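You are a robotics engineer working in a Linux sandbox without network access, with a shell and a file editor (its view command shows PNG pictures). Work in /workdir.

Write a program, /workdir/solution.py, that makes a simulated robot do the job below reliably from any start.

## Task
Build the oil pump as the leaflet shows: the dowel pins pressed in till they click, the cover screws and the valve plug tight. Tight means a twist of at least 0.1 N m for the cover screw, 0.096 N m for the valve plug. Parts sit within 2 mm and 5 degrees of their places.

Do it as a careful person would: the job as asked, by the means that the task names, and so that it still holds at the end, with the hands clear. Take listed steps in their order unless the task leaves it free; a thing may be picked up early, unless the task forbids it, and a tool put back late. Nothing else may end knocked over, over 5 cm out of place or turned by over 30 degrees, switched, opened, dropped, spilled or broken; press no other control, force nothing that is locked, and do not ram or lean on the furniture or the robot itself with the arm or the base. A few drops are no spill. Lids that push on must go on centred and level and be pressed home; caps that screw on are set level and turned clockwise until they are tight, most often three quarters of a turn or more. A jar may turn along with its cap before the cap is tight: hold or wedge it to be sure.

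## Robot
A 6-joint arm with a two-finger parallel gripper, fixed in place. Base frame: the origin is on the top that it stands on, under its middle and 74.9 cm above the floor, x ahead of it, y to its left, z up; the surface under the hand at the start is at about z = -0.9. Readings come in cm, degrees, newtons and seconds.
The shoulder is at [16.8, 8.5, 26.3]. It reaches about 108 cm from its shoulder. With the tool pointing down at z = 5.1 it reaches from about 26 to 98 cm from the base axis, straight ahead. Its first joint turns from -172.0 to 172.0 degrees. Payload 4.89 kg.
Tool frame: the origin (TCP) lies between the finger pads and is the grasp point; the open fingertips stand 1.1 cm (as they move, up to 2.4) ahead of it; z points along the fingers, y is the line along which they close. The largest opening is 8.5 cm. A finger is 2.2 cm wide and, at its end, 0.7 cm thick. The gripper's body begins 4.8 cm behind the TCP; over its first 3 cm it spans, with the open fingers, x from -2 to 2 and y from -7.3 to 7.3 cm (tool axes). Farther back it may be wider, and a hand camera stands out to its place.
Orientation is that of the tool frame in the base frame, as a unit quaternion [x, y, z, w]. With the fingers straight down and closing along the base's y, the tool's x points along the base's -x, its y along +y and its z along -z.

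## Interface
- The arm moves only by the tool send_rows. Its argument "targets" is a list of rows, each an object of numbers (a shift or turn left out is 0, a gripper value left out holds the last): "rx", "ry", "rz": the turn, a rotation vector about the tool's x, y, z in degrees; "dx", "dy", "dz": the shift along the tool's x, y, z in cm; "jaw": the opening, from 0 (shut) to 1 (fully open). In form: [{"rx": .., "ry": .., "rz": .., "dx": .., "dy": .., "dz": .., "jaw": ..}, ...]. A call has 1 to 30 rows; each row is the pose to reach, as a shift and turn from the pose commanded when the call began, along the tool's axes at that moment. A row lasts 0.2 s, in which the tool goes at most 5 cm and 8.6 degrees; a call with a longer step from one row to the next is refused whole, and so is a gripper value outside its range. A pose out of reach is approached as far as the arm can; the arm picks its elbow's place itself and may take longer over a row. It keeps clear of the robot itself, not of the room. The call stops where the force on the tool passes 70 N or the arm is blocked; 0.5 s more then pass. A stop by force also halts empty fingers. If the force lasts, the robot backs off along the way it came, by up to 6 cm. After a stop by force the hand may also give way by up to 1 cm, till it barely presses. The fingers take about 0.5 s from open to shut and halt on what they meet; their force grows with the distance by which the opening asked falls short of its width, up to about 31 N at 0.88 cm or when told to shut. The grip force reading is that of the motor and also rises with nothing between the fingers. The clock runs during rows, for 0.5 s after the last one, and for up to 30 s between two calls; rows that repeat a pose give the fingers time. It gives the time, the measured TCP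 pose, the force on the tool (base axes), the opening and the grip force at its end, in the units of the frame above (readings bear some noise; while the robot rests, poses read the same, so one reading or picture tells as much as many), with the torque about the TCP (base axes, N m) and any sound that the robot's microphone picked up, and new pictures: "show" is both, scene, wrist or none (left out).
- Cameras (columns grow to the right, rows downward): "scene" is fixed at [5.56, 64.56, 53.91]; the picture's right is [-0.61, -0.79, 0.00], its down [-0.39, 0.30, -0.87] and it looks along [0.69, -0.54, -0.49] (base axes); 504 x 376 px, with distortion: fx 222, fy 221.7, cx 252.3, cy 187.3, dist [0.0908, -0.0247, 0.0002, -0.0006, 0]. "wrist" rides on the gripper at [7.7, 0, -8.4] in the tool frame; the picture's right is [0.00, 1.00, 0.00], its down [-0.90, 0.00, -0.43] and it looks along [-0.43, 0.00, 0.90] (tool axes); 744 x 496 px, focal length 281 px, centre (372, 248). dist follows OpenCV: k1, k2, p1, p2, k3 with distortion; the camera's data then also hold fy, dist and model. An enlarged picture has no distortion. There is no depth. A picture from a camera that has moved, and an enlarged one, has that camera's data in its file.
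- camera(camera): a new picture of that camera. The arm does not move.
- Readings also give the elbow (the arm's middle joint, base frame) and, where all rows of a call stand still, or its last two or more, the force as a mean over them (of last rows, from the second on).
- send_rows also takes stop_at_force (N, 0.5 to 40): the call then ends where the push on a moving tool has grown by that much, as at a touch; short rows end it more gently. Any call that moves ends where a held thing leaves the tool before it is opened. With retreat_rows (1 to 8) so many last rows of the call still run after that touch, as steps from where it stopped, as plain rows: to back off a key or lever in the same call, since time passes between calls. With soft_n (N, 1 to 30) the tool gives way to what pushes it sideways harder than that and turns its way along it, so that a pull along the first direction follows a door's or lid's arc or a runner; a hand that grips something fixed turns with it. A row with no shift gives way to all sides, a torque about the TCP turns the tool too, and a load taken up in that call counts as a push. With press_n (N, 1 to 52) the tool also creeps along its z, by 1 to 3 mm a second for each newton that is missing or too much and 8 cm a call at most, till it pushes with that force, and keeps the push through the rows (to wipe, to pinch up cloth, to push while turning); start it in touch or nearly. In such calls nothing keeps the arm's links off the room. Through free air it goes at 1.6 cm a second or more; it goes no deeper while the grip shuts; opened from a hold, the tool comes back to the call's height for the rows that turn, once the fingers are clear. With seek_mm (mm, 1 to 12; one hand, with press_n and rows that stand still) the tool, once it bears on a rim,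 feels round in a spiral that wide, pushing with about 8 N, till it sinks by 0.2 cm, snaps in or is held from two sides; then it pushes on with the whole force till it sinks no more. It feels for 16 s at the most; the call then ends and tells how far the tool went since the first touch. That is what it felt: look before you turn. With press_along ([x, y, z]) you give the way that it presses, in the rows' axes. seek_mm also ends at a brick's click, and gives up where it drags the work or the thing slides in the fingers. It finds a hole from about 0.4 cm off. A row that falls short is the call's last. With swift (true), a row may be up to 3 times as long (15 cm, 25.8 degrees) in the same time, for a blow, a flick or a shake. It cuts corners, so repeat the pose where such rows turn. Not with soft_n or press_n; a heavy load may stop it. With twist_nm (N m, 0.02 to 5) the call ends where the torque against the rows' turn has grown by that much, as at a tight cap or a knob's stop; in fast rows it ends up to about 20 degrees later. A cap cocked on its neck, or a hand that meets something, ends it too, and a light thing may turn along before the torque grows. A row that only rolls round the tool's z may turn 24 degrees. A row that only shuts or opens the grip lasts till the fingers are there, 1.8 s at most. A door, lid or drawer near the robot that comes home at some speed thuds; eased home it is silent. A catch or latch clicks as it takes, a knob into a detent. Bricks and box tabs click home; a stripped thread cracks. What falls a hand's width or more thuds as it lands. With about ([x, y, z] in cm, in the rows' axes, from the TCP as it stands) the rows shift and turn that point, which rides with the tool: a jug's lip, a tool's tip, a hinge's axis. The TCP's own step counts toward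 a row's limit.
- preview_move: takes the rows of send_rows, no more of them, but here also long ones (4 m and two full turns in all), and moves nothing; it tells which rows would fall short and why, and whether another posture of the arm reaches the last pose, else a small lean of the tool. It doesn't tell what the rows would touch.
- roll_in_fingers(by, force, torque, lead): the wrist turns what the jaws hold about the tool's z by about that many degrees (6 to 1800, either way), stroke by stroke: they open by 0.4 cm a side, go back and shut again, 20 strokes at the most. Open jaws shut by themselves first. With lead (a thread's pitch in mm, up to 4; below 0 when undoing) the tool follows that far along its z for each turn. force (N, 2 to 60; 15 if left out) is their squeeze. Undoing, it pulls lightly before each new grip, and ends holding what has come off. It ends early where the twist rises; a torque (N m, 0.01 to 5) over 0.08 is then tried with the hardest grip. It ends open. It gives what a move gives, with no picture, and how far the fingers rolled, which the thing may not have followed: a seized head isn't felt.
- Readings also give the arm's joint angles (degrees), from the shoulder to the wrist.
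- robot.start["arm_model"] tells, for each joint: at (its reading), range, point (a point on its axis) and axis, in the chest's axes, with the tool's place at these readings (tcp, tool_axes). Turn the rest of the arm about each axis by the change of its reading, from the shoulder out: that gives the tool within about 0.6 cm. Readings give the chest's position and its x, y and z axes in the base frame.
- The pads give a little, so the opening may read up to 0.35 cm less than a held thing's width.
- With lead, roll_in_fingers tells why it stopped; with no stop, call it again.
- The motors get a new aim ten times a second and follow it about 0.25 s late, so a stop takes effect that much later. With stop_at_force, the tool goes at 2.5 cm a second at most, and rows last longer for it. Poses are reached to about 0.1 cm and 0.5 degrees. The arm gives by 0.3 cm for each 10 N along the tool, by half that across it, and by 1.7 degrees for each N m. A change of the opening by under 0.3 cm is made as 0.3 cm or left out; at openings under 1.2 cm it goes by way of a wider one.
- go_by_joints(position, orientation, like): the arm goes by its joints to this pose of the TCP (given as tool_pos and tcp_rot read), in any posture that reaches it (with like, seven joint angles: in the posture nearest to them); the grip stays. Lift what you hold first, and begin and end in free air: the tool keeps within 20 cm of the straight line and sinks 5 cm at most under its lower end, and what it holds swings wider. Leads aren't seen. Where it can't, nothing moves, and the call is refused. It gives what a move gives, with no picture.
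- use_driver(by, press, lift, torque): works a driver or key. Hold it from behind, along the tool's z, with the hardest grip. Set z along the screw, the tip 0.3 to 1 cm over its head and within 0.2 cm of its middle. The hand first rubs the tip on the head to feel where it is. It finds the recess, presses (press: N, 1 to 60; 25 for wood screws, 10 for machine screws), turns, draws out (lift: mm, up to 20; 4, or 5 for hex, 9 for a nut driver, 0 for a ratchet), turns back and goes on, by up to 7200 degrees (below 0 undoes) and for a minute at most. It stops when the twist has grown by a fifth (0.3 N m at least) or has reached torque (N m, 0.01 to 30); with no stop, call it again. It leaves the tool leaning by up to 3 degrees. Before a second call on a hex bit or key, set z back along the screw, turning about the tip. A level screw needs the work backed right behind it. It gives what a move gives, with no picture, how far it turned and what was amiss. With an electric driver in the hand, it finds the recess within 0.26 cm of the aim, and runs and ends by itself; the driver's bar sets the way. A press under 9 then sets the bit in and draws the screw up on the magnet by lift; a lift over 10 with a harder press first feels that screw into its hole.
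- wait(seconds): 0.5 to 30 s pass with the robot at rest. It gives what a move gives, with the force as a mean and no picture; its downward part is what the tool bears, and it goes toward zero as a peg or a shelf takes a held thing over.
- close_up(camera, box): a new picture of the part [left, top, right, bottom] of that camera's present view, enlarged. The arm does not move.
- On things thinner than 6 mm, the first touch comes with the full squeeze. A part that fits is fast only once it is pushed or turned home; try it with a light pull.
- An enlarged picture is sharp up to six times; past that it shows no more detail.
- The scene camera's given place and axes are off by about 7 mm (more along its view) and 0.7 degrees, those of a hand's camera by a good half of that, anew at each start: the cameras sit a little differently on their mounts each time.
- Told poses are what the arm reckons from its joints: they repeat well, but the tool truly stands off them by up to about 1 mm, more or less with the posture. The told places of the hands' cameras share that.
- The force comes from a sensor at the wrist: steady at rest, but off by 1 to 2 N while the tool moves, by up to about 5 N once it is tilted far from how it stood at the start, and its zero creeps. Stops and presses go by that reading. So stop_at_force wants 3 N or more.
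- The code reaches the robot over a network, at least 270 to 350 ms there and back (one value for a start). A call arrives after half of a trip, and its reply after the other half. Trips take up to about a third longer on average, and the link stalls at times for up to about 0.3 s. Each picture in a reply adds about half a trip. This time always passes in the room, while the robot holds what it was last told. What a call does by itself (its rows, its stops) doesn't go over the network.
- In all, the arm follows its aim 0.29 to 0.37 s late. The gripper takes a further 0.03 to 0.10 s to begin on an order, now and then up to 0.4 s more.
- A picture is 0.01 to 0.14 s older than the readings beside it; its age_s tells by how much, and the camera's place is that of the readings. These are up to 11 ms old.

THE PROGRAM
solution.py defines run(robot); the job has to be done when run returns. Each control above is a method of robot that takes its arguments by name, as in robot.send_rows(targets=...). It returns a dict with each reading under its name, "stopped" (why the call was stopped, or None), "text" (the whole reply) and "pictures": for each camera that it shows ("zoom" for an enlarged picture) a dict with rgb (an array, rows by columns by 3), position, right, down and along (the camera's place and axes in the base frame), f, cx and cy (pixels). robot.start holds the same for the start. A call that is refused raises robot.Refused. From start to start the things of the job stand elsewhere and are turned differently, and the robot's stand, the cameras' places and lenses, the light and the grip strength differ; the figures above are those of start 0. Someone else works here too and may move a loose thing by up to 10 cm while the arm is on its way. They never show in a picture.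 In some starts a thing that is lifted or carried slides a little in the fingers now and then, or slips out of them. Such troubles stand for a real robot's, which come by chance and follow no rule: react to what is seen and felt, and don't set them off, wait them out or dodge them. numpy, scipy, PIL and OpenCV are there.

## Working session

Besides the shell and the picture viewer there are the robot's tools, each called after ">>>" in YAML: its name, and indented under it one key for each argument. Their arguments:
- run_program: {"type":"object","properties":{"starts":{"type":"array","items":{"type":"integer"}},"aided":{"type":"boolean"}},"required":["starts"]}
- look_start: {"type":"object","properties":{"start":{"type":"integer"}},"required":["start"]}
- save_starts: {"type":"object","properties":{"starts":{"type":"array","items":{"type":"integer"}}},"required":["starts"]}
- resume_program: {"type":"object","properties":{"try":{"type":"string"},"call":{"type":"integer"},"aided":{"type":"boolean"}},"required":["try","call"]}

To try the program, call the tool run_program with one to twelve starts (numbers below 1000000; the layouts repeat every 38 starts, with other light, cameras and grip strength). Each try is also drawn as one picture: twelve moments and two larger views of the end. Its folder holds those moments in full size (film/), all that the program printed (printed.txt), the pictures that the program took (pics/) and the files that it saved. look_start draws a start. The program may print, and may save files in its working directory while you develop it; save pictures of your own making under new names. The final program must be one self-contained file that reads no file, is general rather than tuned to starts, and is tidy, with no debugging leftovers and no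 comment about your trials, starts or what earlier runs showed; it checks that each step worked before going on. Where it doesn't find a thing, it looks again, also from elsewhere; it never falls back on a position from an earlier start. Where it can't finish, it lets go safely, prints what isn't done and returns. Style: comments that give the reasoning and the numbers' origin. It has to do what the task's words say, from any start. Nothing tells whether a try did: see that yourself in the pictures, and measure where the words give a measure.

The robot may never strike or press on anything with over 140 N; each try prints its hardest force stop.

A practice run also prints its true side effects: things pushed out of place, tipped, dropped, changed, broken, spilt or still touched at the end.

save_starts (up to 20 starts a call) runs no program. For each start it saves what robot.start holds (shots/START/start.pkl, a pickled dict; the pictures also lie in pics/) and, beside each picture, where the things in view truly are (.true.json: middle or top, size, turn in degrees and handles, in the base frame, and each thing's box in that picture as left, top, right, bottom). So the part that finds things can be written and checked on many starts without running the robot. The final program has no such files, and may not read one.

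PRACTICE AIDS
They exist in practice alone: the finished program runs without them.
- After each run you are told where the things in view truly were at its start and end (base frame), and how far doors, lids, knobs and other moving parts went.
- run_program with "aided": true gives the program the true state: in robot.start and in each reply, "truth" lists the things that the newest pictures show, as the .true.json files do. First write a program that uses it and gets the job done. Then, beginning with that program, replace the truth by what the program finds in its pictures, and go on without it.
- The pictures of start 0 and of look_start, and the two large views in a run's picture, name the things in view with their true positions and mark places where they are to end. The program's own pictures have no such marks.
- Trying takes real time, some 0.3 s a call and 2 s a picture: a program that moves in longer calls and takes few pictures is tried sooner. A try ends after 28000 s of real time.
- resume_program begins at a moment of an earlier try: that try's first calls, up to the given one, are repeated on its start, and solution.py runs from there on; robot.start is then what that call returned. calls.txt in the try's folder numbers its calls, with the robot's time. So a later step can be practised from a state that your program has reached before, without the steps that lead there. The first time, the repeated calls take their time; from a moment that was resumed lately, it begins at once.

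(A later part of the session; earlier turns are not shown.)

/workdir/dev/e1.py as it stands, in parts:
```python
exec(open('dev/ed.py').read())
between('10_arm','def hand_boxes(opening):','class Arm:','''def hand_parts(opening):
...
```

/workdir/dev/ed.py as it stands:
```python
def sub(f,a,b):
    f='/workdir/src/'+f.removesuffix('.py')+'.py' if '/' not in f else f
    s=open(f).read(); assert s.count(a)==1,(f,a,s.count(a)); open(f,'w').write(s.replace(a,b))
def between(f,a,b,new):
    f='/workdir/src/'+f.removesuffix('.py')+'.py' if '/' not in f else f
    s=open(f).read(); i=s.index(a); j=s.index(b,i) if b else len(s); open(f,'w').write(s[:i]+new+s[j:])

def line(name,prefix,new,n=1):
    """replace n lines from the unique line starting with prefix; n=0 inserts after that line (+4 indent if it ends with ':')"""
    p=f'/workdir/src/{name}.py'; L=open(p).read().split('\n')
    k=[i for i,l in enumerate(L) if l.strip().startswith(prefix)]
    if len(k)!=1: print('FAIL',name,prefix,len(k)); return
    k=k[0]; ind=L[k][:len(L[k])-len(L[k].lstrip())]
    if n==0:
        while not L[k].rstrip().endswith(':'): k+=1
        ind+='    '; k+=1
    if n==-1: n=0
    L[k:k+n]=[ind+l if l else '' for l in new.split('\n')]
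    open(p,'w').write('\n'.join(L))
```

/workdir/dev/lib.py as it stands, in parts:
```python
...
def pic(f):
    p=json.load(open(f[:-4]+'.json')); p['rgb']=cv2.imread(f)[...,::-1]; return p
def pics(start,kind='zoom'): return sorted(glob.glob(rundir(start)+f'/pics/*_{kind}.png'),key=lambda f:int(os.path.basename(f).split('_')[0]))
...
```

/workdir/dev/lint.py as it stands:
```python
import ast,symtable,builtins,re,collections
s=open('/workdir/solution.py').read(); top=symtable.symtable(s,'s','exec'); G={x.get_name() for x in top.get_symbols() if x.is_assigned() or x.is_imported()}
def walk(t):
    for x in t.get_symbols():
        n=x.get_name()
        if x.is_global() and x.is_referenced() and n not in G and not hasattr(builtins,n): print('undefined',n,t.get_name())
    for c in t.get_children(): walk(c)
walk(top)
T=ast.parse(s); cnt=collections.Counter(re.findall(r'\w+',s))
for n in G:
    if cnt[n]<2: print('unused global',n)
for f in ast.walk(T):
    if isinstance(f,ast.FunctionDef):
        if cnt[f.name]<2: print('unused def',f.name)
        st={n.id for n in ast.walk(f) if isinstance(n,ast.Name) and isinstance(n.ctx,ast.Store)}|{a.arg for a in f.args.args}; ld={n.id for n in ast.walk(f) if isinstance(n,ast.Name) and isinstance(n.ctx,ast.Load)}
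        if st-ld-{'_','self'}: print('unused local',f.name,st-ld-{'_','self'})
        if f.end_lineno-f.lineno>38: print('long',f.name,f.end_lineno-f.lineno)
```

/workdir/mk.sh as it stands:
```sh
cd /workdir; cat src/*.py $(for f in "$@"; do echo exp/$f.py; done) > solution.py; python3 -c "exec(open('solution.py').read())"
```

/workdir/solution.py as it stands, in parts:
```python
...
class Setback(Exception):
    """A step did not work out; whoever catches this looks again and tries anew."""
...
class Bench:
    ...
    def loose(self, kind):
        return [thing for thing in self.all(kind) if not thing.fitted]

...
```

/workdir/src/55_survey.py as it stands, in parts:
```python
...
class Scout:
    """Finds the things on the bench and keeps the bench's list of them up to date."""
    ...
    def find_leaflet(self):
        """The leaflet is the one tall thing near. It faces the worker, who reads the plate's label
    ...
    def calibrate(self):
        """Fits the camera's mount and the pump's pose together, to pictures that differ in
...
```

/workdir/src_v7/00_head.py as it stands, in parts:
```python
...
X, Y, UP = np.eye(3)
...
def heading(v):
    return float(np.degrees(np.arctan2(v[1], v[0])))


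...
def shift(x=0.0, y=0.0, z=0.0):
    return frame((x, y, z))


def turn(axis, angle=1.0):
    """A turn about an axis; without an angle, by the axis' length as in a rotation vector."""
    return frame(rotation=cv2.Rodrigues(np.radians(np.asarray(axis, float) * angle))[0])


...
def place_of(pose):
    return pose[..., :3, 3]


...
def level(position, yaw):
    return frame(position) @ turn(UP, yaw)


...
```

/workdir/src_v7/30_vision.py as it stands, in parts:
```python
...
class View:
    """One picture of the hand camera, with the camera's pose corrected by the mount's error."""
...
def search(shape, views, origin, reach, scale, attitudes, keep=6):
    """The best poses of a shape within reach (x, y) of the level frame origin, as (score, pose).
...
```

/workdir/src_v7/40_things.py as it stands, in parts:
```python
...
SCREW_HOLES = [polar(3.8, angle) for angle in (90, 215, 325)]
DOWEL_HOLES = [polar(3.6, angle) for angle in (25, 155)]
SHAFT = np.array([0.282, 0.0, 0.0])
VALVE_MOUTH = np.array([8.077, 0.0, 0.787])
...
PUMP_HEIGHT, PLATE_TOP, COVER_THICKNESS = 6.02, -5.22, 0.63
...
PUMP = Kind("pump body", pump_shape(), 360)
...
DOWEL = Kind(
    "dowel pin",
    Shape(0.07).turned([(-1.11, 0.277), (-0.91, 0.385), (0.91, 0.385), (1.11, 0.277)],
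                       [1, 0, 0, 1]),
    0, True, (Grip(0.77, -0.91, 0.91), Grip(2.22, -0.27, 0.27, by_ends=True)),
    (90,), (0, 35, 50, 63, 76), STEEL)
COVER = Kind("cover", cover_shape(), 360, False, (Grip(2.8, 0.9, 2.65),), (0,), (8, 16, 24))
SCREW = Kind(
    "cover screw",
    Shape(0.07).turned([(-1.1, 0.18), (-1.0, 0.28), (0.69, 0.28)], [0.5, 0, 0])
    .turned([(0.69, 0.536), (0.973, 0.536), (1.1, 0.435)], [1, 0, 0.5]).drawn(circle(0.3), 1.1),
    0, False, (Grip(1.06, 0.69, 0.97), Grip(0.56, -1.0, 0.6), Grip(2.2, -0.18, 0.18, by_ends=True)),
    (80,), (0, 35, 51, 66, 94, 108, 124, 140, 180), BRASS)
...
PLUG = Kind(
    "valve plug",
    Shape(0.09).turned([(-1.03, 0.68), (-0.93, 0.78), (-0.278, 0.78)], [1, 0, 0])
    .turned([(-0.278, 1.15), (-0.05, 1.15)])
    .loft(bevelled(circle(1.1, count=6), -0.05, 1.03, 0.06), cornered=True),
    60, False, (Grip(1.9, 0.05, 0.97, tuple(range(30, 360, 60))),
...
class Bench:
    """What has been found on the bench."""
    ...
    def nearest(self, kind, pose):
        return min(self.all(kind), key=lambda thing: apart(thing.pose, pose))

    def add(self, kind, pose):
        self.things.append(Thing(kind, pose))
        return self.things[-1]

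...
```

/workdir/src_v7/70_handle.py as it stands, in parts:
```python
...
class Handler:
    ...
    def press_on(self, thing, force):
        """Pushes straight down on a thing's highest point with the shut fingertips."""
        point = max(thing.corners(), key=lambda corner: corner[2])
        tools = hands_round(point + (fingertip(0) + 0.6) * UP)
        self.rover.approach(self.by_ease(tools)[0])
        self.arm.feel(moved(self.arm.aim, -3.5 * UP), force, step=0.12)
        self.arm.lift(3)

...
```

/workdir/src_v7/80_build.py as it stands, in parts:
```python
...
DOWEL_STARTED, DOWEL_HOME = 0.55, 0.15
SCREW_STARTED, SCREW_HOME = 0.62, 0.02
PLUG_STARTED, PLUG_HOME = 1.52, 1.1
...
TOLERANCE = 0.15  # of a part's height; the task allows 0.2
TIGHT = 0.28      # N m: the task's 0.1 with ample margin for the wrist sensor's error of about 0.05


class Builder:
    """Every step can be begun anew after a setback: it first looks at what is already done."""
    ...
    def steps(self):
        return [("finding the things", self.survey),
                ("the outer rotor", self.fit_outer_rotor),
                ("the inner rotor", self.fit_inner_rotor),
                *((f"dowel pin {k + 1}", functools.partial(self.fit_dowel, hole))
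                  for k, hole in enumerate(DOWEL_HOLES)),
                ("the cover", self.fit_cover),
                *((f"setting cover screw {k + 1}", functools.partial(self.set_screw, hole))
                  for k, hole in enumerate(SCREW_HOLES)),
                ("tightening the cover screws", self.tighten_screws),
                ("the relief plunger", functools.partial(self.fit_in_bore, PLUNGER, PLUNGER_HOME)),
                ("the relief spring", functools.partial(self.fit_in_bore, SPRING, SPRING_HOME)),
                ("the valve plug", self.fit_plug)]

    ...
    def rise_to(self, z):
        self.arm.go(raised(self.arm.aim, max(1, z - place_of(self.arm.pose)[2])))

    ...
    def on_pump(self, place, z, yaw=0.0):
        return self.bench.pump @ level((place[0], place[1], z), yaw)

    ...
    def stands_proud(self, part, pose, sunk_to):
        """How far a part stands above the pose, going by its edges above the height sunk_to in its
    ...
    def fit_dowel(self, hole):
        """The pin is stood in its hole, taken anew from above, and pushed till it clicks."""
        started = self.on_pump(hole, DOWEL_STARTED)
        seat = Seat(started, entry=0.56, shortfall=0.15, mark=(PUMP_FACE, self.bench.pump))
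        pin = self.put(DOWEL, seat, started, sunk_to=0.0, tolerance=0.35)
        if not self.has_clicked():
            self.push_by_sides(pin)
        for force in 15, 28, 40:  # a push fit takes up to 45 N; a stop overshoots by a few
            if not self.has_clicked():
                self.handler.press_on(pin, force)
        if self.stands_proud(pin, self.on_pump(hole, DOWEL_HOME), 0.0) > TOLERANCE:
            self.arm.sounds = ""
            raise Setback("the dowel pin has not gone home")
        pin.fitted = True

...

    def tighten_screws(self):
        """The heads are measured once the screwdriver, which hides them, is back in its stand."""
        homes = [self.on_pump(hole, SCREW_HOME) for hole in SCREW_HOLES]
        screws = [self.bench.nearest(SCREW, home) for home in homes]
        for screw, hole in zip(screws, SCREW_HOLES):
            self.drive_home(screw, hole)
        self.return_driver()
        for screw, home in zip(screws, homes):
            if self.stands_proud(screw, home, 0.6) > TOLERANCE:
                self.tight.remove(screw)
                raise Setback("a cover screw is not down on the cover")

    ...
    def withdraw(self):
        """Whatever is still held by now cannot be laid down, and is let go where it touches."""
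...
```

```bash
cd /workdir && cat src/50_scout.py
```

```text
# ------------------------------------------------------------------------------------------------
# Carrying the camera about
# ------------------------------------------------------------------------------------------------

@functools.lru_cache(maxsize=None)
def cameras_round_origin(distance, slant):
    """Camera poses that face the origin from up to slant off the plumb line, in all rolls."""
    sights = [(0, 0)] + list(itertools.product(range(0, 360, 30), slant * np.array([0.35, 0.7, 1])))
    return np.array([turn(UP, azimuth) @ turn(Y, zenith) @ shift(z=distance) @ turn(X, 180)
                     @ turn(UP, roll) for azimuth, zenith in sights for roll in range(0, 360, 30)])


class Rover:
    """Takes the hand from place to place over the bench, and takes the pictures."""

    def __init__(self, arm, bench):
        self.arm, self.bench = arm, bench
        self.mount = np.eye(4)  # how the camera truly sits, against its told pose
        self.lens = arm.robot.start["pictures"]["wrist"]
        self.hold = None

    def load(self):
        hold = self.hold
        return [carried(hold.inner, hold.thing.kind.shape.corners[::3])] if hold else []

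    def terrain(self, room):
        return self.bench.terrain(room, [self.hold.thing] if self.hold else [])

    def headroom(self, poses, opening=0.0):
        """How far each pose is above the least height for travelling."""
        opening = self.arm.opening if self.hold else opening
        return self.terrain(TRAVEL_ROOM).clearance(poses, opening, self.load()) - TRAVEL_HEIGHT

    def travel(self, goal, opening=0.0):
        """Goes there clear of everything. Empty jaws take the opening; shut, they hide least."""
        arm = self.arm
        arm.ease_off()
        terrain, widest = self.terrain(TRAVEL_ROOM), max(arm.opening, opening)
        sunk = -terrain.gap(carried(arm.aim, fingertips(arm.opening)))
        if sunk > 0 and not self.hold:  # the jaws must not shut again on what they have let go
            arm.lift(sunk + 0.5)
        for stops in [goal], [upright(arm.aim), upright(goal), goal]:
            legs = [route(a, b, terrain, widest, self.load())
                    for a, b in zip([arm.aim] + stops, stops)]
            if all(legs) and arm.would_reach(sum(legs, [])):
                return arm.glide(sum(legs, []), None if self.hold else opening)
        raise NoWay("there is no free way to a pose")

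    def approach(self, goal, opening=0.0):
        """Travels to over the goal and feels its way down, as something may have been put there."""
        headroom = self.headroom(goal, opening)[0]
        if np.isinf(headroom):
            raise NoWay("a pose is out of reach")
        nearly_there = apart(self.arm.aim, goal) < 1.5 and turned_by(self.arm.aim, goal) < 8
        if not (self.hold and nearly_there):
            self.travel(raised(goal, max(0.5, -headroom)), opening)
        if self.arm.feel(goal, 6, step=1.0):
            raise Setback("the hand met something on its way down")

    def view(self, picture):
        hand = [prism(outline, (low - 0.05, high + 0.05))
                for outline, low, high in hand_parts(self.arm.opening)[:-2]]
        return View(picture, self.mount, [carried(self.arm.pose, part) for part in hand])

    def mask_load(self, view):
        for solid in self.hold.thing.kind.shape.solids if self.hold else []:
            view.paint(view.usable, carried(self.arm.pose @ self.hold.inner, 1.04 * solid), 0)

    def wide_view(self):
        return self.view(self.arm.call("camera", camera="wrist")["pictures"]["wrist"])

    def enlarged(self, box):
        reply = self.arm.call("close_up", camera="wrist", box=[int(side) for side in box])
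        return reply["pictures"]["zoom"]

    def close_view(self, target, width):
        """A picture of so many cm round the target; more than six times enlarged is no sharper."""
        whole = np.array(self.lens["rgb"].shape[1::-1])
        local = carried(inverse(self.arm.pose @ CAMERA @ self.mount), target)
        size = whole * np.clip(self.lens["f"] * width / local[2] / whole[0], 1 / 6, 1)
        corner = (whole - size) / 2 + self.lens["f"] * local[:2] / local[2]
        corner = np.clip(corner, 0, whole - size)
        return self.view(self.enlarged([*corner, *(corner + size)]))

    def sharp_view(self):
        """The two thirds of the picture that the hand leaves free, pieced together at three times
        the size."""
        height, width = self.lens["rgb"].shape[:2]
        focal, centre = 3 * self.lens["f"], 3 * np.array([self.lens["cx"], self.lens["cy"]])
        rgb = np.zeros((2 * height, 3 * width, 3), np.uint8)
        for left, top in itertools.product((0, width, 2 * width), (0, height)):
            corner = np.array([left, top])
            box = np.r_[np.floor(corner / 3), np.ceil((corner + (width, height)) / 3)]
            tile = self.enlarged(box)
            scale = focal / tile["f"]
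            offset = centre - corner - 0.5 - scale * (np.array([tile["cx"], tile["cy"]]) - 0.5)
            piece = cv2.warpAffine(np.float32(tile["rgb"]), np.c_[scale * np.eye(2), offset],
                                   (width, height), borderMode=cv2.BORDER_REPLICATE)
            if left or top:  # each piece is exposed by itself, so it is matched to its neighbour
                seam = (rgb[top - 1, left:left + width], piece[0]) if top else (
                    rgb[:height, left - 1], piece[:, 0])
                piece *= np.median((seam[0] + 1.0) / (seam[1] + 1))
            rgb[top:top + height, left:left + width] = np.minimum(piece + 0.5, 255)
        return self.view(tile | {"rgb": rgb, "f": focal, "cx": centre[0], "cy": centre[1]})

    def views_of(self, target, size, count=3, distance=22.0, earlier=(), without=(), aside=0.0,
                 slant=40):
        """Pictures of a thing of this radius from directions that nothing blocks, up to slant off
        the plumb line and 40 degrees apart if that can be had.

        The camera aims low, so that the thing shows above the fingertips; with aside it also aims
        so many degrees to one side, and takes a new roll."""
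        cameras = np.vstack([cameras_round_origin(distance + more, slant) for more in (0, 4, 10)])
        poses = (frame(target) @ cameras @ turn(X, -min(heading((distance, size)), 16))
                 @ turn(Y, aside) @ inverse(CAMERA))
        poses = poses[axis_of(poses)[:, 2] < -0.6]
        poses = poses[self.headroom(poses) > 0]
        eyes = place_of(poses @ CAMERA)
        sights = unit(eyes - target)
        spots = target + np.c_[circle(min(size, 0.7), count=6), np.full(6, 0.15)]
        rays = spots[:, None] + sights[:, None, None] * np.geomspace(0.3, distance, 30)[:, None]
        hidden = (self.bench.terrain(0, without).gap(rays) < 0).mean(1)
        drawback = 500 * hidden + 12 * length(eyes - target)  # as degrees of joint travel
        views = list(earlier)
        for _ in range(min(count + 12, len(poses))):
            steps = np.abs(joints_for(poses) - np.nan_to_num(joints_for(self.arm.aim)))
            cost = drawback + (steps * (2, 2, 1.5, 1, 1, 1)).max(1)
            for view in views:
                spread = np.degrees(np.arccos(np.clip(sights @ unit(view.eye - target), -1, 1)))
                cost += 8 * np.maximum(40 - spread, 0)
                if aside:
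                    cost += 150 * (poses[:, :3, 1] @ view.pose[:3, 0])
            drawback[cost.argmin()] = np.inf
            try:
                self.travel(poses[cost.argmin()])
            except NoWay:
                continue
            views.append(self.close_view(target, 3 * size + 3))
            self.mask_load(views[-1])
            if len(views) == len(earlier) + count:
                break
        if len(views) == len(earlier):
            raise Setback("the camera cannot be brought near")
        return views

    def overlook(self, position, target, yaws):
        """Holds the camera high over position, or as near to it as the arm gets, with the target in
        the middle of the picture's free part, which is 13 degrees off the fingers' direction."""
        offset = (position - SHOULDER) * (1, 1, 0)
        easiest = position - offset + 55 * unit(offset)
        now = np.nan_to_num(joints_for(self.arm.aim))
        for share, rise in itertools.product((0, 0.2, 0.4, 0.6, 0.8, 1), (0, 4, 8, 12)):
            eye = position + share * (easiest - position) + rise * UP
            sight = unit(target - eye)
            swing = turn(unit(np.cross(-UP, sight)), angle_between(-UP, sight))
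            hands = np.array([hand_down((0, 0, 0), yaw, 13) for yaw in yaws])
            poses = frame(eye) @ swing @ hands @ frame(-place_of(CAMERA))
            for pose in sorted(poses[self.headroom(poses) > 0],
                               key=lambda pose: np.abs(joints_for(pose) - now).max()):
                with suppress(NoWay):
                    return self.travel(pose)
        raise Setback("the camera cannot be brought over the bench")
```

```bash
cd /workdir && cat runs/066_start114908/solution.py; cat runs/066_start114908/printed.txt | cut -c1-600 | head -40; ls exp; cat dev/z5.py; grep -n use_driver runs/062_start114908/calls.txt; tail -3 runs/062_start114908/calls.txt
```

```text
def run(robot):
    print(robot.start["text"][:600])
    r = robot.camera(camera="wrist")
    for t in r.get("truth") or []:
        if isinstance(t, dict) and any(k in t["name"] for k in ("dowel", "cover")): print(t["name"], t["centre"], t.get("tilt"), t.get("foot_top_z"))
    r = robot.camera(camera="scene")
    for t in r.get("truth") or []:
        if isinstance(t, dict) and any(k in t["name"] for k in ("dowel", "cover")): print("scene", t["name"], t["centre"], t.get("tilt"), t.get("foot_top_z"))
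    robot.close_up(camera="wrist", box=[270, 220, 474, 356])
time: 699.4
tool_pos: [46.04, 37.88, 8.3]
tcp_rot: [-0.568, 0.781, 0.154, 0.211]
ft_force: [0.4, -0.4, 0.5]
mean force: [0.45, -0.37, 1.51]
wrist_torque: [0.0, 0.08, 0.06]
opening: 1.88
finger_force: 0.1
joint angles: [18.4, 29.8, 0.0, 132.1, 180.9, 65.9, -49.6]
elbow: [25.82, 7.29, 63.19]
joints allow a turn about the tool's z of: [220.0, -120.0]
chest position: [0.01, -0.0, 26.31]
chest axes: [[1.0, 0.0, 0.0], [0.0, 1.0, 0.0], [0.0, 0.0, 1.0]]
pump cover [46.4, 42.6, 6.6] 0 [5.1, 8.0]
dowel pin [43.2, 41.4, 5.5] 177 [4.4, 6.6]
cover screw [47.4, 39.9, 6.2] 75 [5.1, 7.2]
scene pump cover [46.4, 42.6, 6.6] 0 [5.1, 8.0]
scene dowel pin [43.2, 41.4, 5.5] 177 [4.4, 6.6]
scene cover screw [47.4, 39.9, 6.2] 75 [5.1, 7.2]
base.py
base2.py
base3.py
c1.py
c2.py
dbg.py
dbg2.py
e1.py
e10.py
e11.py
e12.py
e13.py
e14.py
e15.py
e16.py
e17.py
e18.py
e19.py
e2.py
e20.py
e21.py
e3.py
e4.py
e5.py
e6.py
e7.py
e8.py
e9.py
rect_tool.py
x1.py
x2.py
exec(open('/workdir/dev/lib.py').read())
run=sys.argv[1]; cx,cy,cz,yaw=map(float,sys.argv[2:6])
fs=pics(run)
def V(f,m=np.eye(4)): return View(pic(f),m)
class R: pass
r=R(); r.bench=Bench(); r.mount=np.eye(4); s=Scout(r)
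r.bench.add(PUMP,level((cx,cy,cz-1.425),yaw)@shift(0,-0.62))
cal=iter(fs[2:9])
r.views_of=lambda t,sz,c,d,views,aside: list(views)+[V(next(cal))]
s.calibrate(); P=r.bench.pump; print('pump',place_of(P),heading(P[:3,0]))
for h in DOWEL_HOLES:
    home=P@shift(h[0],h[1],0.15); top=carried(home,(0,0,1.11)); good=[]
    for f in fs[45:]:
        v=V(f,r.mount)
        if v.shows(top[None])[0] and v.scale_at(top)>35:
            good.append((int(os.path.basename(f).split('_')[0]),v))
    sh=DOWEL.shape.above(0.55)
    for i in range(len(good)-2):
        if good[i+2][0]-good[i][0]<9:
            m,p=seated_fit(DOWEL,sh,[g[1] for g in good[i:i+3]],home); q=inverse(P)@p
            if m>.5: print(good[i][0],round(m,2),place_of(q)-h,round(angle_between(axis_of(q),UP),1))
    print()
602:602 987.9 s use_driver
609:609 1057.0 s use_driver
616:616 1101.0 s use_driver
623:623 1166.4 s use_driver
630:630 1236.1 s use_driver
637:637 1287.9 s use_driver
644:644 1352.8 s use_driver
690:690 1489.7 s use_driver
697:697 1542.0 s use_driver
916 1924.0 s send_rows
917 1924.5 s close_up
918 1926.4 s send_rows
```

```bash
cd /workdir && cat src/55_survey.py
```

```text
# ------------------------------------------------------------------------------------------------
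# Finding things
# ------------------------------------------------------------------------------------------------

def is_blue(rgb):
    red, green, blue = np.moveaxis(rgb, -1, 0)
    return (blue > 1.4 * red + 6) & (blue > 1.15 * green)


def is_red(rgb):
    red, green, blue = np.moveaxis(rgb, -1, 0)
    return (red > 1.7 * green + 6) & (green < 1.45 * blue + 10)


def peaks(values, spacing, least, ridge=np.inf):
    """The (row, column) of each local maximum over least, the highest first. A ridge may be several
    peaks that have run together, so there places are given all over it."""
    summits = (values == ndimage.maximum_filter(values, spacing)) & (values > least)
    spots = np.argwhere(summits | (values > ridge))
    found = []
    for spot in sorted(map(tuple, spots), key=lambda spot: -values[spot]):
        if all(length(np.subtract(spot, other)) > spacing / 2 for other in found):
            found.append(spot)
    return found


def patches(views, z, has_colour, width):
    """Places on a level where the views agree on a patch of a colour about so wide. What has that
    colour at another height, like the leaflet's drawings, falls elsewhere in each view."""
    tops = [TopView(view, shift(45, 0, z), (65, 100), 2) for view in views]
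    votes = sum(has_colour(top.rgb) & top.usable for top in tops)
    share = (votes / np.maximum(sum(top.usable for top in tops), 2)) ** 2
    share = ndimage.gaussian_filter(share, 0.6 * width)
    return [tops[0].points[spot] for spot in peaks(share, int(2 * width), 0.04)]


def leaflet_in(views, side):
    """The leaflet's likeliest pose on the +y side of a level frame: the one whose outline, 42 by
    30 cm, has bright paper inside and something darker outside."""
    sheet = turn(X, 90 - LEAFLET_LEAN) @ shift(y=15)
    rim = np.vstack([np.linspace(a, b, 10)[1:-1] for a, b in
                     zip(rectangle(2, 2), np.roll(rectangle(2, 2), 1, 0))])
    inside, outside = (carried(sheet, np.c_[rim * (21 + by, 15 + by), 0 * rim[:, 0]])
                       for by in (-1.3, 1.3))
    places = np.array([shift(x, y) for x in np.arange(-30, 40, 1.25)
                       for y in np.arange(10, 55, 1.25)])
    papers = [np.log(np.float32(ndimage.grey_closing(view.rgb.min(2), 9)) + 15) for view in views]
    best = []
    for yaw in range(-45, 46, 3):
        poses, score = side @ places @ turn(UP, yaw), 0
        for view, paper in zip(views, papers):
            within, without = carried(poses, inside), carried(poses, outside)
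            contrast = view.sample(paper, within) - view.sample(paper, without)
            score += (np.tanh(3 * contrast) * view.shows(within) * view.shows(without)).mean(1)
        best.append((score.max(), poses[score.argmax()]))
    return best_of(best)[1]


def is_under(spot, things):
    """Whether one of the things accounts for the spot."""
    return any(thing.covers(spot, 0.4) for thing in things)


class Scout:
    """Finds the things on the bench and keeps the bench's list of them up to date."""

    def __init__(self, rover):
        self.rover, self.bench = rover, rover.bench
        self.bench_tint = 0.0
        self.driver_yaw = 0.0  # as it stood at first, and is to stand at the end

    @property
    def work_area(self):
        return self.bench.pump @ shift(5, 0, -PUMP_HEIGHT)

    def survey(self):
        """Works its way down: each step finds the things that the next must keep clear of."""
        views = self.find_pump() + self.find_leaflet()
        self.bench.unseen = 11.0  # the screwdriver in its stand
        self.calibrate()
        sharp = self.overview(1)
        red, _, blue = np.median([view.rgb[::20, ::20] for view in sharp], (0, 1, 2)) + 5
        self.bench_tint = np.log(blue / red)
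        self.find_fixtures(sharp, views)
        self.bench.unseen = 7.0  # the inner rotor on end; this stays, as parts may be moved
        self.sort_out(sharp, self.work_area, (55, 36))

    def find_pump(self):
        """Looks out for the blue base plate and checks each such patch against the pump's edges."""
        wide, ahead = [], heading(place_of(self.rover.arm.pose))
        for radius, azimuths in (52, (0, -25, 25)), (66, (55, 18, -18, -55)), (45, (-100, 100)):
            for azimuth in np.add(ahead, azimuths):
                with suppress(Setback):
                    self.rover.overlook(polar(radius, azimuth, 52), polar(radius + 8, azimuth),
                                        [azimuth + 180])
                    wide.append(self.rover.wide_view())
            for spot in patches(wide, self.bench.floor, is_blue, 12)[:3]:
                with suppress(Setback):
                    guess = frame(spot + (0, 0, PUMP_HEIGHT - 0.5))
                    views = self.rover.views_of(spot, 12, 2, 48.0)
                    spins = [(turn(UP, yaw), [0.0]) for yaw in range(0, 360, 4)]
                    score, pose = search(PUMP.shape, views, guess, 8, 2.5, spins)[0]
                    if score > 0.3:
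                        self.bench.add(PUMP, pose)
                        return wide
        raise Setback("the pump body was not found")

    def find_leaflet(self):
        """The leaflet is the one tall thing near. It faces the worker, who reads the plate's label
        from -y, so the other side of the pump is looked at first."""
        for quarter in 0, 90, -90, 180:
            side = self.bench.pump @ shift(z=-PUMP_HEIGHT) @ turn(UP, quarter)
            views = []
            for x in -12, 22, 5:
                with suppress(Setback):
                    self.rover.overlook(carried(side, (x, -2, 48)), carried(side, (5, 33, 12)),
                                        heading(side[:3, 1]) + np.arange(0, 360, 45))
                    views.append(self.rover.wide_view())
                if len(views) > 1:
                    pose = leaflet_in(views, side)
                    pose = refine(LEAFLET.shape, views, pose, LEVEL_FREEDOM[:3], (1.5, 1, 0.7))
                    if agreement(LEAFLET.shape, views, pose, 0.8) > 0.5:
                        self.bench.add(LEAFLET, pose)
                        return views
        raise Setback("the leaflet was not found")

    def calibrate(self):
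        """Fits the camera's mount and the pump's pose together, to pictures that differ in
        direction, distance and roll and that have the pump off their middle."""
        pump, = self.bench.all(PUMP)
        views = []
        for distance, aside in zip((42, 20, 22, 16, 18, 17, 40), (-5, 22, -22, 3, -12, 12, 5)):
            views = self.rover.views_of(carried(pump.pose, (2.5, 0, 0.8)), 6, 1, distance, views,
                                        aside=aside)
        spins = [(turn(UP, yaw), [0.0]) for yaw in np.arange(-6, 6.1, 1.5)]
        apparent = [search(PUMP_FACE, [view], pump.pose, 2.5, 10, spins)[0][1] for view in views]
        apparent = [refine(PUMP_FACE, [view], pose, LEVEL_FREEDOM, (0.3, 0.2, 0.12))
                    for view, pose in zip(views, apparent)]
        marks = np.array(SCREW_HOLES + DOWEL_HOLES + [VALVE_MOUTH])

        def misses(change):
            pose = nudged(pump.pose, np.r_[0, 0, change[6:]])
            return np.r_[np.ravel([view.project(carried(pose, marks), nudged(view.pose, change))
                                   - view.project(carried(seen, marks))
                                   for view, seen in zip(views, apparent)]), 3 * change[:6]]

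        change = least_squares(misses, np.zeros(10), loss="soft_l1", f_scale=2).x
        for view in views:
            view.remount(nudged(self.rover.mount, change))
        pose = refine(PUMP_FACE, views, nudged(pump.pose, np.r_[0, 0, change[6:]]), LEVEL_FREEDOM,
                      (0.1, 0.06, 0.05, 0.04, 0.04, 0.04), stiffness=0.01, with_mount=True)
        if agreement(PUMP_FACE, views, pose) < LIKELY:
            raise Setback("the pump's edges do not agree between the pictures")
        pump.pose, self.rover.mount = pose, np.linalg.inv(views[0].told) @ views[0].pose
        self.bench.floor = place_of(pose)[2] - PUMP_HEIGHT

    def overview(self, spread):
        """Six sharp pictures from round the work area, so that every nook shows in some of them."""
        area, views = self.work_area, []
        stations = np.array([(-27, -10), (-27, 12), (0, 12), (27, 12), (27, -10), (0, -14)])
        for x, y in spread * stations:
            position, target = carried(area, [(x, y, 44), (0.7 * x, y * (1 - 1 / spread), 0)])
            with suppress(Setback):
                self.rover.overlook(position, target, heading(area[:3, 1]) + np.array([0, 180]))
                views.append(self.rover.sharp_view())
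        return views

    def find_fixtures(self, views, wide):
        """Finds the two blocks, the screwdriver in its stand, and the grease tub."""
        floor = self.bench.floor
        for kind in ROTOR_BLOCK, SCREW_BLOCK:
            self.bench.add(kind, block_near(kind, views, self.work_area, (45, 25))[1])
        fits = [best_fit(STAND, views, spot, 3, [floor])  # under the screwdriver's red cap
                for spot in patches(views, floor + 9.5, is_red, 3)[:8]]
        if not fits:
            raise Setback("the screwdriver was not found")
        self.bench.add(STAND, best_of(fits)[1])
        _, driver = self.driver_in_stand(views)
        self.driver_yaw = heading(self.bench.add(DRIVER, driver).pose[:3, 0])
        for spot in patches(views + wide, floor + 11.5, is_red, 12):  # the tub's red lid
            if all(length((spot - place_of(thing.pose))[:2]) > 15 for thing in self.bench.things):
                self.bench.add(TUB, shift(spot[0], spot[1], floor))

    def driver_in_stand(self, views):
        hole = carried(self.bench.pose_of(STAND), (0, 0, STAND_HEIGHT - STAND_DEPTH))
        return best_fit(DRIVER, views, hole, 1, [hole[2]], (0,))

    def follow_stand(self):
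        """Finds the stand anew, as it is loose too, and the screwdriver if that was missing."""
        stand, = self.bench.all(STAND)
        views = self.rover.views_of(place_of(stand.pose), 12, 3, 32.0, without=[stand])
        merit, pose = block_near(STAND, views, stand.pose, 12)
        if merit > agreement(STAND.shape, views, stand.pose):
            stand.pose = pose
        if DRIVER in self.missing():
            merit, pose = self.driver_in_stand(views)
            if merit > LIKELY:
                self.bench.add(DRIVER, pose)

    def missing(self):
        return [kind for kind, count in WANTED.items() if len(self.bench.all(kind)) < count]

    def recognise(self, kinds, views, spot, reach, terrain, odd=False):
        """The (merit, kind, pose) that fits best near the spot, going by edges and by colour."""
        grounds = terrain.height(spot + np.c_[np.vstack([circle(0.5), circle(1.3)]), np.zeros(80)])
        grounds = np.unique(grounds[grounds <= max(spot[2], grounds.min())].round(1))
        fits = []
        for kind in kinds:
            tilts = kind.odd_tilts if odd else kind.tilts
            within = reach or kind.shape.size + 0.2
            merit, pose = best_fit(kind, views, spot, within, grounds, tilts, FAINT)
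            tint = tint_of(views, pose) - self.bench_tint
            off_colour = max(kind.tints[0] - tint, tint - kind.tints[1], 0)
            possible = rests_on(terrain, kind, pose) and not self.bench.is_bare_face(kind, pose)
            fits.append((merit * np.exp(-(off_colour / 0.3) ** 2) * possible, kind, pose))
        return best_of(fits)

    def guess_at(self, views, centre, reach):
        """What each strange spot may be, the surest first. A spot that looks like nothing is given
        the size of the inner rotor, the largest of the slim parts."""
        terrain, merits = self.bench.terrain(0), {}
        for spot in strange_spots(views, self.bench, centre, reach):
            likely = [guess for guess in merits if merits[guess] > LIKELY]
            if len(merits) == 40 or is_under(spot, likely):
                continue
            if len(best := views_on(views, spot, terrain)) > 1:
                merit, kind, pose = self.recognise(self.missing(), best, spot, None, terrain)
                guess = Thing(kind, pose) if merit > FAINT else Thing(INNER_ROTOR, frame(spot))
                merits[guess] = merit
        return sorted(merits, key=merits.get, reverse=True)

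    def sort_out(self, views, centre, reach):
        """Takes a close look at whatever the views show that may be a missing part."""
        found, in_vain = [], []
        for guess in self.guess_at(views, centre, reach):
            spot = place_of(guess.pose)
            if not self.missing() or len(in_vain) == 7:
                break
            if is_under(spot, found) or any(length(spot - other) < 1.5 for other in in_vain):
                continue
            with suppress(Setback):
                if thing := self.examine(spot, guess.kind.shape.size):
                    found.append(thing)
                else:
                    in_vain.append(spot)

    def examine(self, spot, size):
        """Looks at a spot from close by; gives the missing part that is there, if any."""
        views, terrain = self.rover.views_of(spot, size + 0.5), self.bench.terrain(0)
        fits = [self.recognise(self.missing(), views, spot, None, terrain)]
        if fits[0][0] < SURE:
            fits.append(self.recognise(self.missing(), views, spot, None, terrain, odd=True))
        merit, kind, pose = best_of(fits)
        return self.bench.add(kind, pose) if merit > LIKELY else None

    def look_round(self, spot):
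        self.sort_out(self.rover.views_of(spot, 11, 5, 30.0), frame(spot), (16, 16))

    def look_over(self, spread):
        self.sort_out(self.overview(spread), self.work_area, (55 * spread, 36 * spread))

    def find(self, kind, near=None):
        """A loose thing of the kind. If none is known, looks round the place where it was last,
        round the pump and into its shaded corners, where a dark part hardly shows from afar; then
        over the whole bench, and behind the things that may hide it."""
        pump, blocks = self.bench.pump, self.bench.all(STAND, ROTOR_BLOCK, SCREW_BLOCK)
        looks = [(self.follow_stand,)] if kind is DRIVER else []
        looks += [(self.look_round, near)] if near is not None else []
        looks += [(self.look_round, carried(pump, (2.5, 0, -3)))]
        looks += [(self.examine, carried(pump, (*corner, PLATE_TOP + 0.6)), 1.5)
                  for corner in DUCT_CORNERS]
        looks += [(self.look_over, 1)]
        looks += [(self.look_round, place_of(block.pose)) for block in blocks]
        looks += [(self.look_over, spread) for spread in (1.4, 0.7, 1.2)]
        for look, *where in looks:
            if not self.bench.loose(kind):
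                with suppress(Setback):
                    look(*where)
        if not self.bench.loose(kind):
            raise Lost(f"no {kind.name} was found")
        return self.bench.loose(kind)[-1]

    def locate(self, thing):
        """Measures a thing's pose from close by; false if it is no longer there."""
        kind, spot = thing.kind, place_of(thing.pose)
        views = self.rover.views_of(spot, kind.shape.size + 0.5, without=[thing])
        terrain = self.bench.terrain(0, [thing])
        pose = refine(thing.shape, views, thing.pose, freedom_of(kind))
        fits = [self.recognise([kind], views, spot, 2.0, terrain, odd) for odd in (False, True)]
        if not self.bench.is_bare_face(kind, pose):
            fits.append((agreement(thing.shape, views, pose), pose))
        if kind is DRIVER:
            fits.append(self.driver_in_stand(views))
        merit, *_, pose = best_of(fits)
        if merit > LIKELY:  # of the turns that look alike, the nearest keeps track of its sides
            turns = [pose @ turn(UP, yaw) for yaw in np.arange(0, 360, kind.period or 360)]
            thing.pose = min(turns, key=lambda turned: turned_by(turned, thing.pose))
        return merit > LIKELY
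```

```bash
cd /workdir && cat dev/lib.py | head -40; cat > /tmp/cal.py <<'EOF'
exec(open('/workdir/dev/lib.py').read())
run=sys.argv[1]; cx,cy,cz,yaw=map(float,sys.argv[2:6])
fs=pics(run)
def V(f,m=np.eye(4)): return View(pic(f),m)
class R: pass
best=None
for yaw in range(0,360,10):
    pose=level((cx,cy,cz-1.425),yaw)@shift(0,-0.62)
    vs=[V(f) for f in fs[:2]]
    sc,p=search(PUMP.shape,vs,pose,3,2.5,[(turn(UP,y),[0.0]) for y in (-4,0,4)])[0]
    if best is None or sc>best[0]: best=(sc,p)
print(best[0],place_of(best[1]),heading(best[1][:3,0]))
r=R(); r.bench=Bench(); r.mount=np.eye(4); s=Scout(r)
r.bench.add(PUMP,best[1])
cal=iter(fs[2:9])
r.views_of=lambda t,sz,c,d,views,aside: list(views)+[V(next(cal))]
s.calibrate(); P=r.bench.pump; print('pump',place_of(P),heading(P[:3,0]))
open('/tmp/cal.txt','w').write("P0=np.array(%r)\nM0=np.array(%r)\n"%(P.tolist(),r.mount.tolist()))
EOF
python3 /tmp/cal.py 062_start114908 46.4 42.6 6.6 0; cat /tmp/cal.txt
```

```text
import pickle,time,sys,glob,json,os
for f in sorted(glob.glob('/workdir/src/*.py')): exec(compile(open(f).read(),f,'exec'))
np.set_printoptions(precision=2,suppress=True,linewidth=170)
def draw(view,shape,pose,im=None,col=(255,0,0),r=14):
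    im=(255*(view.rgb/255.)**.75).astype(np.uint8) if im is None else im
    for u in view.project(carried(pose,shape.edges(pose,view.eye)[0])):
        if abs(u).max()<4000: cv2.circle(im,(int(u[0]*16),int(u[1]*16)),r,col,-1,cv2.LINE_AA,4)
    return im
def sheet(ims,out='/workdir/pics/m.png',cols=3,scale=1):
    ims=[cv2.resize(i,None,fx=scale,fy=scale,interpolation=cv2.INTER_AREA) for i in ims]
    while len(ims)%cols: ims.append(0*ims[0])
    cv2.imwrite(out,np.vstack([np.hstack(ims[i:i+cols]) for i in range(0,len(ims),cols)])[...,::-1])
def unpack(d,mount):
    T=d['told']; v=View(dict(rgb=d['rgb'],position=T[:3,3],right=T[:3,0],down=T[:3,1],along=T[:3,2],f=d['focal'],cx=d['centre'][0]+.5,cy=d['centre'][1]+.5),mount); v.usable=d['usable']; return v
def survey_data(start):
    d=pickle.load(open(sorted(glob.glob(f'/workdir/runs/*_start{start}/survey.pkl'))[-1],'rb'))
    for k in('wide','front','sharp'): d[k]=[unpack(x,d['mount']) for x in d[k]]
    return d
def rundir(start): return sorted(glob.glob(f'/workdir/runs/*_start{start}'))[-1] if not isinstance(start,str) else '/workdir/runs/'+start
def pic(f):
    p=json.load(open(f[:-4]+'.json')); p['rgb']=cv2.imread(f)[...,::-1]; return p
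def pics(start,kind='zoom'): return sorted(glob.glob(rundir(start)+f'/pics/*_{kind}.png'),key=lambda f:int(os.path.basename(f).split('_')[0]))
def crop(v,shape,p,w,size=(460,340)):
    im=(255*(v.rgb/255.)**.75).astype(np.uint8); c=v.project(place_of(p)); s=size[0]/(w*v.scale_at(place_of(p)))
    M=np.array([[s,0,size[0]/2-s*c[0]],[0,s,size[1]/2-s*c[1]]]); im=cv2.warpAffine(im,M,size,flags=cv2.INTER_CUBIC)
    if shape:
        for u in v.project(carried(p,shape.edges(p,v.eye)[0]))@M[:,:2].T+M[:,2]: cv2.circle(im,(int(u[0]*16),int(u[1]*16)),10,(255,0,0),-1,cv2.LINE_AA,4)
    return im
KINDS={k.name:k for k in list(globals().values()) if isinstance(k,Kind)}
def unpack2(d):
    return unpack(d|dict(rgb=cv2.imdecode(d['rgb'],1),usable=cv2.imdecode(d['usable'],0)),d['mount'])
def mkbench(d):
    b=Bench(); b.floor=d['floor']; b.unseen=d['unseen']
    for n,p,f in d['things']: b.add(KINDS[n],p).fitted=f
    return b
def load(start,pat,i=0):
    d=pickle.load(open(sorted(glob.glob(rundir(start)+f'/d/*{pat}.pkl'))[i],'rb'))
    if 'views' in d: d['views']=[unpack2(x) for x in d['views']]
    d['bench']=mkbench(d); return d
def hand_case(run,n):
0.5307846 [45.83 43.54  5.17] -174.0
pump [46.23 43.3   5.09] -174.20452658529646
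P0=np.array([[-0.9948886895571937, 0.10097769749390004, 0.0, 46.2328190423157], [-0.10097769749390005, -0.9948886895571936, 0.0, 43.303087629934694], [0.0, 0.0, 1.0, 5.087365235772552], [0.0, 0.0, 0.0, 1.0]])
M0=np.array([[0.9999098645211568, 0.00821840468375086, -0.010616998527626112, 0.08298615210001259], [-0.008227716659346983, 0.9999658042260251, -0.0008337008901447116, 0.15027404290894708], [0.01060978377984315, 0.0009209793997736841, 0.9999432905345633, -0.22371174012505435], [0.0, 0.0, 0.0, 1.0]])
```

```bash
cd /workdir && (cat /tmp/cal.txt; cat <<'EOF'
def run(robot):
    np.set_printoptions(precision=2,suppress=True)
    b=Builder(robot); b.bench.add(PUMP,P0); b.rover.mount=M0; b.bench.floor=P0[2,3]-PUMP_HEIGHT
    b.rise_to(38)
    b.scout.find_leaflet(); b.bench.unseen=11.0
    b.bench.add(COVER,b.on_pump(SHAFT,0)).fitted=True
    b.bench.add(PLUG,b.on_pump(VALVE_MOUTH,PLUG_HOME)).fitted=True
    for h in SCREW_HOLES: b.bench.add(SCREW,b.on_pump(h,SCREW_HOME)).fitted=True
    for h in DOWEL_HOLES: b.bench.add(DOWEL,b.on_pump(h,DOWEL_HOME)).fitted=True
    def truth():
        r=robot.camera(camera="wrist")
        for t in r.get("truth") or []:
            if isinstance(t, dict) and "dowel" in t["name"]: print('   ',t["name"], t["centre"], t.get("tilt"), t.get("foot_top_z"))
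    for h in DOWEL_HOLES:
        home=b.on_pump(h,DOWEL_HOME); pin=b.bench.nearest(DOWEL,home)
        print('hole',place_of(home),'proud',b.stands_proud(pin,home,0.55)); truth()
        for f in 15,28,40:
            b.arm.sounds=""
            b.handler.press_on(pin,f)
            print(f,'sounds',b.arm.sounds,'proud',b.stands_proud(pin,home,0.55)); truth()
    b.withdraw()
EOF
) > exp/y1.py && bash mk.sh y1 && echo ok
```

```text
ok
```

>>> resume_program:
  try: "062_start114908"
  call: 918
  aided: true

```text
start 114908: the program crashed; ended at 1927 s after 0 calls; force stops 1, the hardest at 70 N; side effects: none; picture: runs/067_start114908/film.png
truly, at the start (base frame, cm): outer rotor middle [66.2, 57.3, 3.2], turned 171.0 degrees; inner rotor middle [50.3, 69.9, 0.3], turned 68.0 degrees; pump cover middle [50.4, 25.3, 0.6], turned -99.0 degrees; relief plunger middle [19.1, 53.0, 0.1], turned 15.0 degrees; relief spring middle [10.4, 54.3, 0.2], turned -129.0 degrees; dowel pin middle [46.8, 34.4, -0.5], turned -122.0 degrees; dowel pin middle [35.4, 38.8, 0.3], turned -20.0 degrees; cover screw middle [5.9, 34.3, -0.5], turned 122.0 degrees; cover screw middle [4.5, 54.9, -0.5], turned -179.0 degrees; cover screw middle [14.7, 56.4, -0.5], turned -176.0 degrees; valve plug middle [23.1, 51.1, 0.2], turned -16.0 degrees; screw block middle [21.1, 41.8, 0.0], turned -174.0 degrees
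truly, at the end (base frame, cm): pump cover middle [46.4, 42.7, 6.6], turned -175.0 degrees; dowel pin middle [43.2, 41.5, 5.5], turned -169.0 degrees; dowel pin middle [49.7, 42.1, 5.4], turned -24.0 degrees; cover screw middle [46.7, 39.5, 5.1], turned -131.0 degrees; cover screw middle [49.2, 45.7, 5.1], turned 28.0 degrees; cover screw middle [43.0, 45.1, 5.1], turned 144.0 degrees; valve plug middle [38.3, 42.5, 6.2], turned 126.0 degrees; stubby screwdriver middle [36.0, 23.6, 4.8], turned -81.0 degrees; screw block middle [21.1, 41.8, 0.0], turned -174.0 degrees; rotor block middle [62.8, 59.2, 0.6], turned 151.0 degrees; screwdriver stand middle [35.9, 24.0, 1.2], turned -175.0 degrees
Traceback (most recent call last):
  File "solution.py", line 2618, in run
    b=Builder(robot); b.bench.add(PUMP,P0); b.rover.mount=M0; b.bench.floor=P0[2,3]-PUMP_HEIGHT
  File "solution.py", line 2359, in __init__
    self.rover = Rover(self.arm, self.bench)
                 ~~~~~^^^^^^^^^^^^^^^^^^^^^^
  File "solution.py", line 1157, in __init__
    self.lens = arm.robot.start["pictures"]["wrist"]
                ~~~~~~~~~~~~~~~~~~~~~~~~~~~^^^^^^^^^
KeyError: 'wrist'
```

```bash
cd /workdir && sed -i 's/^    b=Builder(robot);/    robot.start["pictures"]["wrist"]=robot.camera(camera="wrist")["pictures"]["wrist"]\n    b=Builder(robot);/' exp/y1.py && bash mk.sh y1 && echo ok
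```

```text
ok
```

>>> resume_program:
  try: "062_start114908"
  call: 918
  aided: true

```text
start 114908: the program ran to its end; ended at 2117 s after 125 calls; force stops 0; side effects: none; picture: runs/068_start114908/film.png
truly, at the start (base frame, cm): outer rotor middle [66.2, 57.3, 3.2], turned 171.0 degrees; inner rotor middle [50.3, 69.9, 0.3], turned 68.0 degrees; pump cover middle [50.4, 25.3, 0.6], turned -99.0 degrees; relief plunger middle [19.1, 53.0, 0.1], turned 15.0 degrees; relief spring middle [10.4, 54.3, 0.2], turned -129.0 degrees; dowel pin middle [46.8, 34.4, -0.5], turned -122.0 degrees; dowel pin middle [35.4, 38.8, 0.3], turned -20.0 degrees; cover screw middle [5.9, 34.3, -0.5], turned 122.0 degrees; cover screw middle [4.5, 54.9, -0.5], turned -179.0 degrees; cover screw middle [14.7, 56.4, -0.5], turned -176.0 degrees; valve plug middle [23.1, 51.1, 0.2], turned -16.0 degrees; screw block middle [21.1, 41.8, 0.0], turned -174.0 degrees
truly, at the end (base frame, cm): pump cover middle [46.4, 42.7, 6.6], turned -175.0 degrees; dowel pin middle [43.2, 41.5, 5.2], turned -169.0 degrees; dowel pin middle [49.7, 42.1, 5.2], turned -24.0 degrees; cover screw middle [46.7, 39.5, 5.1], turned -131.0 degrees; cover screw middle [49.2, 45.7, 5.1], turned 28.0 degrees; cover screw middle [43.0, 45.1, 5.1], turned 144.0 degrees; valve plug middle [38.3, 42.5, 6.2], turned 126.0 degrees; stubby screwdriver middle [36.0, 23.6, 4.8], turned -81.0 degrees; screwdriver stand middle [35.9, 24.0, 1.2], turned -175.0 degrees; leaflet middle [48.5, 4.0, 12.4], turned -172.0 degrees; rotor block middle [62.8, 59.2, 0.6], turned 151.0 degrees; screw block middle [21.1, 41.8, 0.0], turned -174.0 degrees
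hole [43.14 41.46  5.24] proud 0.21411125145694143
    dowel pin [43.2, 41.5, 5.5] 179 [4.4, 6.6]
    dowel pin [49.7, 42.1, 5.4] 179 [4.3, 6.5]
15 sounds  proud -0.07172949970505194
    dowel pin [43.2, 41.5, 5.2] 178 [4.1, 6.3]
    dowel pin [49.7, 42.1, 5.4] 179 [4.3, 6.5]
28 sounds  proud -0.08559423746441652
    dowel pin [43.2, 41.5, 5.2] 178 [4.1, 6.3]
    dowel pin [49.7, 42.1, 5.4] 179 [4.3, 6.5]
40 sounds  proud -0.03261953691996933
    dowel pin [43.2, 41.5, 5.2] 179 [4.1, 6.3]
    dowel pin [49.7, 42.1, 5.4] 179 [4.3, 6.5]
hole [49.63 42.12  5.24] proud 0.062052320251574145
    dowel pin [43.2, 41.5, 5.2] 179 [4.1, 6.3]
    dowel pin [49.7, 42.1, 5.4] 179 [4.3, 6.5]
15 sounds  proud -0.09854010066845209
    dowel pin [43.2, 41.5, 5.2] 179 [4.1, 6.3]
    dowel pin [49.7, 42.1, 5.2] 179 [4.1, 6.3]
28 sounds  proud -0.10933755183212135
    dowel pin [43.2, 41.5, 5.2] 179 [4.1, 6.3]
    dowel pin [49.7, 42.1, 5.2] 179 [4.1, 6.3]
40 sounds  proud -0.09214276845087621
    dowel pin [43.2, 41.5, 5.2] 179 [4.1, 6.3]
    dowel pin [49.7, 42.1, 5.2] 179 [4.1, 6.3]
```

```bash
cd /workdir && cp -r src src_v8 && cat > /tmp/e.py <<'EOF'
exec(open('dev/ed.py').read())
f='src/80_build.py'
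sub(f,'''TIGHT = 0.28      # N m: the task's 0.1 with ample margin for the wrist sensor's error of about 0.05
''','''TIGHT = 0.28      # N m: the task's 0.1 with ample margin for the wrist sensor's error of about 0.05
PUSHES = 15, 28, 40  # ever harder: a push fit takes up to 45 N, and a stop overshoots by a few
''')
sub(f,'''                ("tightening the cover screws", self.tighten_screws),
''','''                ("checking the dowel pins", self.check_dowels),
                ("tightening the cover screws", self.tighten_screws),
''')
sub(f,'''        for force in 15, 28, 40:  # a push fit takes up to 45 N; a stop overshoots by a few
''','''        for force in PUSHES:
''')
sub(f,'''    def tighten_screws(self):
''','''    def check_dowels(self):
        """A pin can ride up while the cover is loose. Its end stands out through the cover, and is
        pushed down again unless it is plainly seen to be home."""
        for hole in DOWEL_HOLES:
            home = self.on_pump(hole, DOWEL_HOME)
            pin = self.bench.nearest(DOWEL, home)
            proud = self.stands_proud(pin, home, 0.55)
            for force in PUSHES:
                if proud > TOLERANCE / 3:
                    self.handler.press_on(pin, force)
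                    proud = self.stands_proud(pin, home, 0.55)
            if TOLERANCE < proud < np.inf:
                raise Setback("a dowel pin does not go home again")

    def tighten_screws(self):
''')
EOF
python3 /tmp/e.py && bash mk.sh && python3 dev/lint.py; awk 'length>100' solution.py; md5sum solution.py; cp solution.py dev/final_candidate_3.py; diff dev/final_candidate_2.py solution.py
```

```text
long best 41
long stroke 44
28a928a968a998c209c8bcbc6fd5ed00  solution.py
2351a2352
> PUSHES = 15, 28, 40  # ever harder: a push fit takes up to 45 N, and a stop overshoots by a few
2372a2374
>                 ("checking the dowel pins", self.check_dowels),
2458c2460
<         for force in 15, 28, 40:  # a push fit takes up to 45 N; a stop overshoots by a few
---
>         for force in PUSHES:
2494a2497,2510
> 
>     def check_dowels(self):
>         """A pin can ride up while the cover is loose. Its end stands out through the cover, and is
>         pushed down again unless it is plainly seen to be home."""
>         for hole in DOWEL_HOLES:
>             home = self.on_pump(hole, DOWEL_HOME)
>             pin = self.bench.nearest(DOWEL, home)
>             proud = self.stands_proud(pin, home, 0.55)
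>             for force in PUSHES:
>                 if proud > TOLERANCE / 3:
>                     self.handler.press_on(pin, force)
>                     proud = self.stands_proud(pin, home, 0.55)
>             if TOLERANCE < proud < np.inf:
>                 raise Setback("a dowel pin does not go home again")
```

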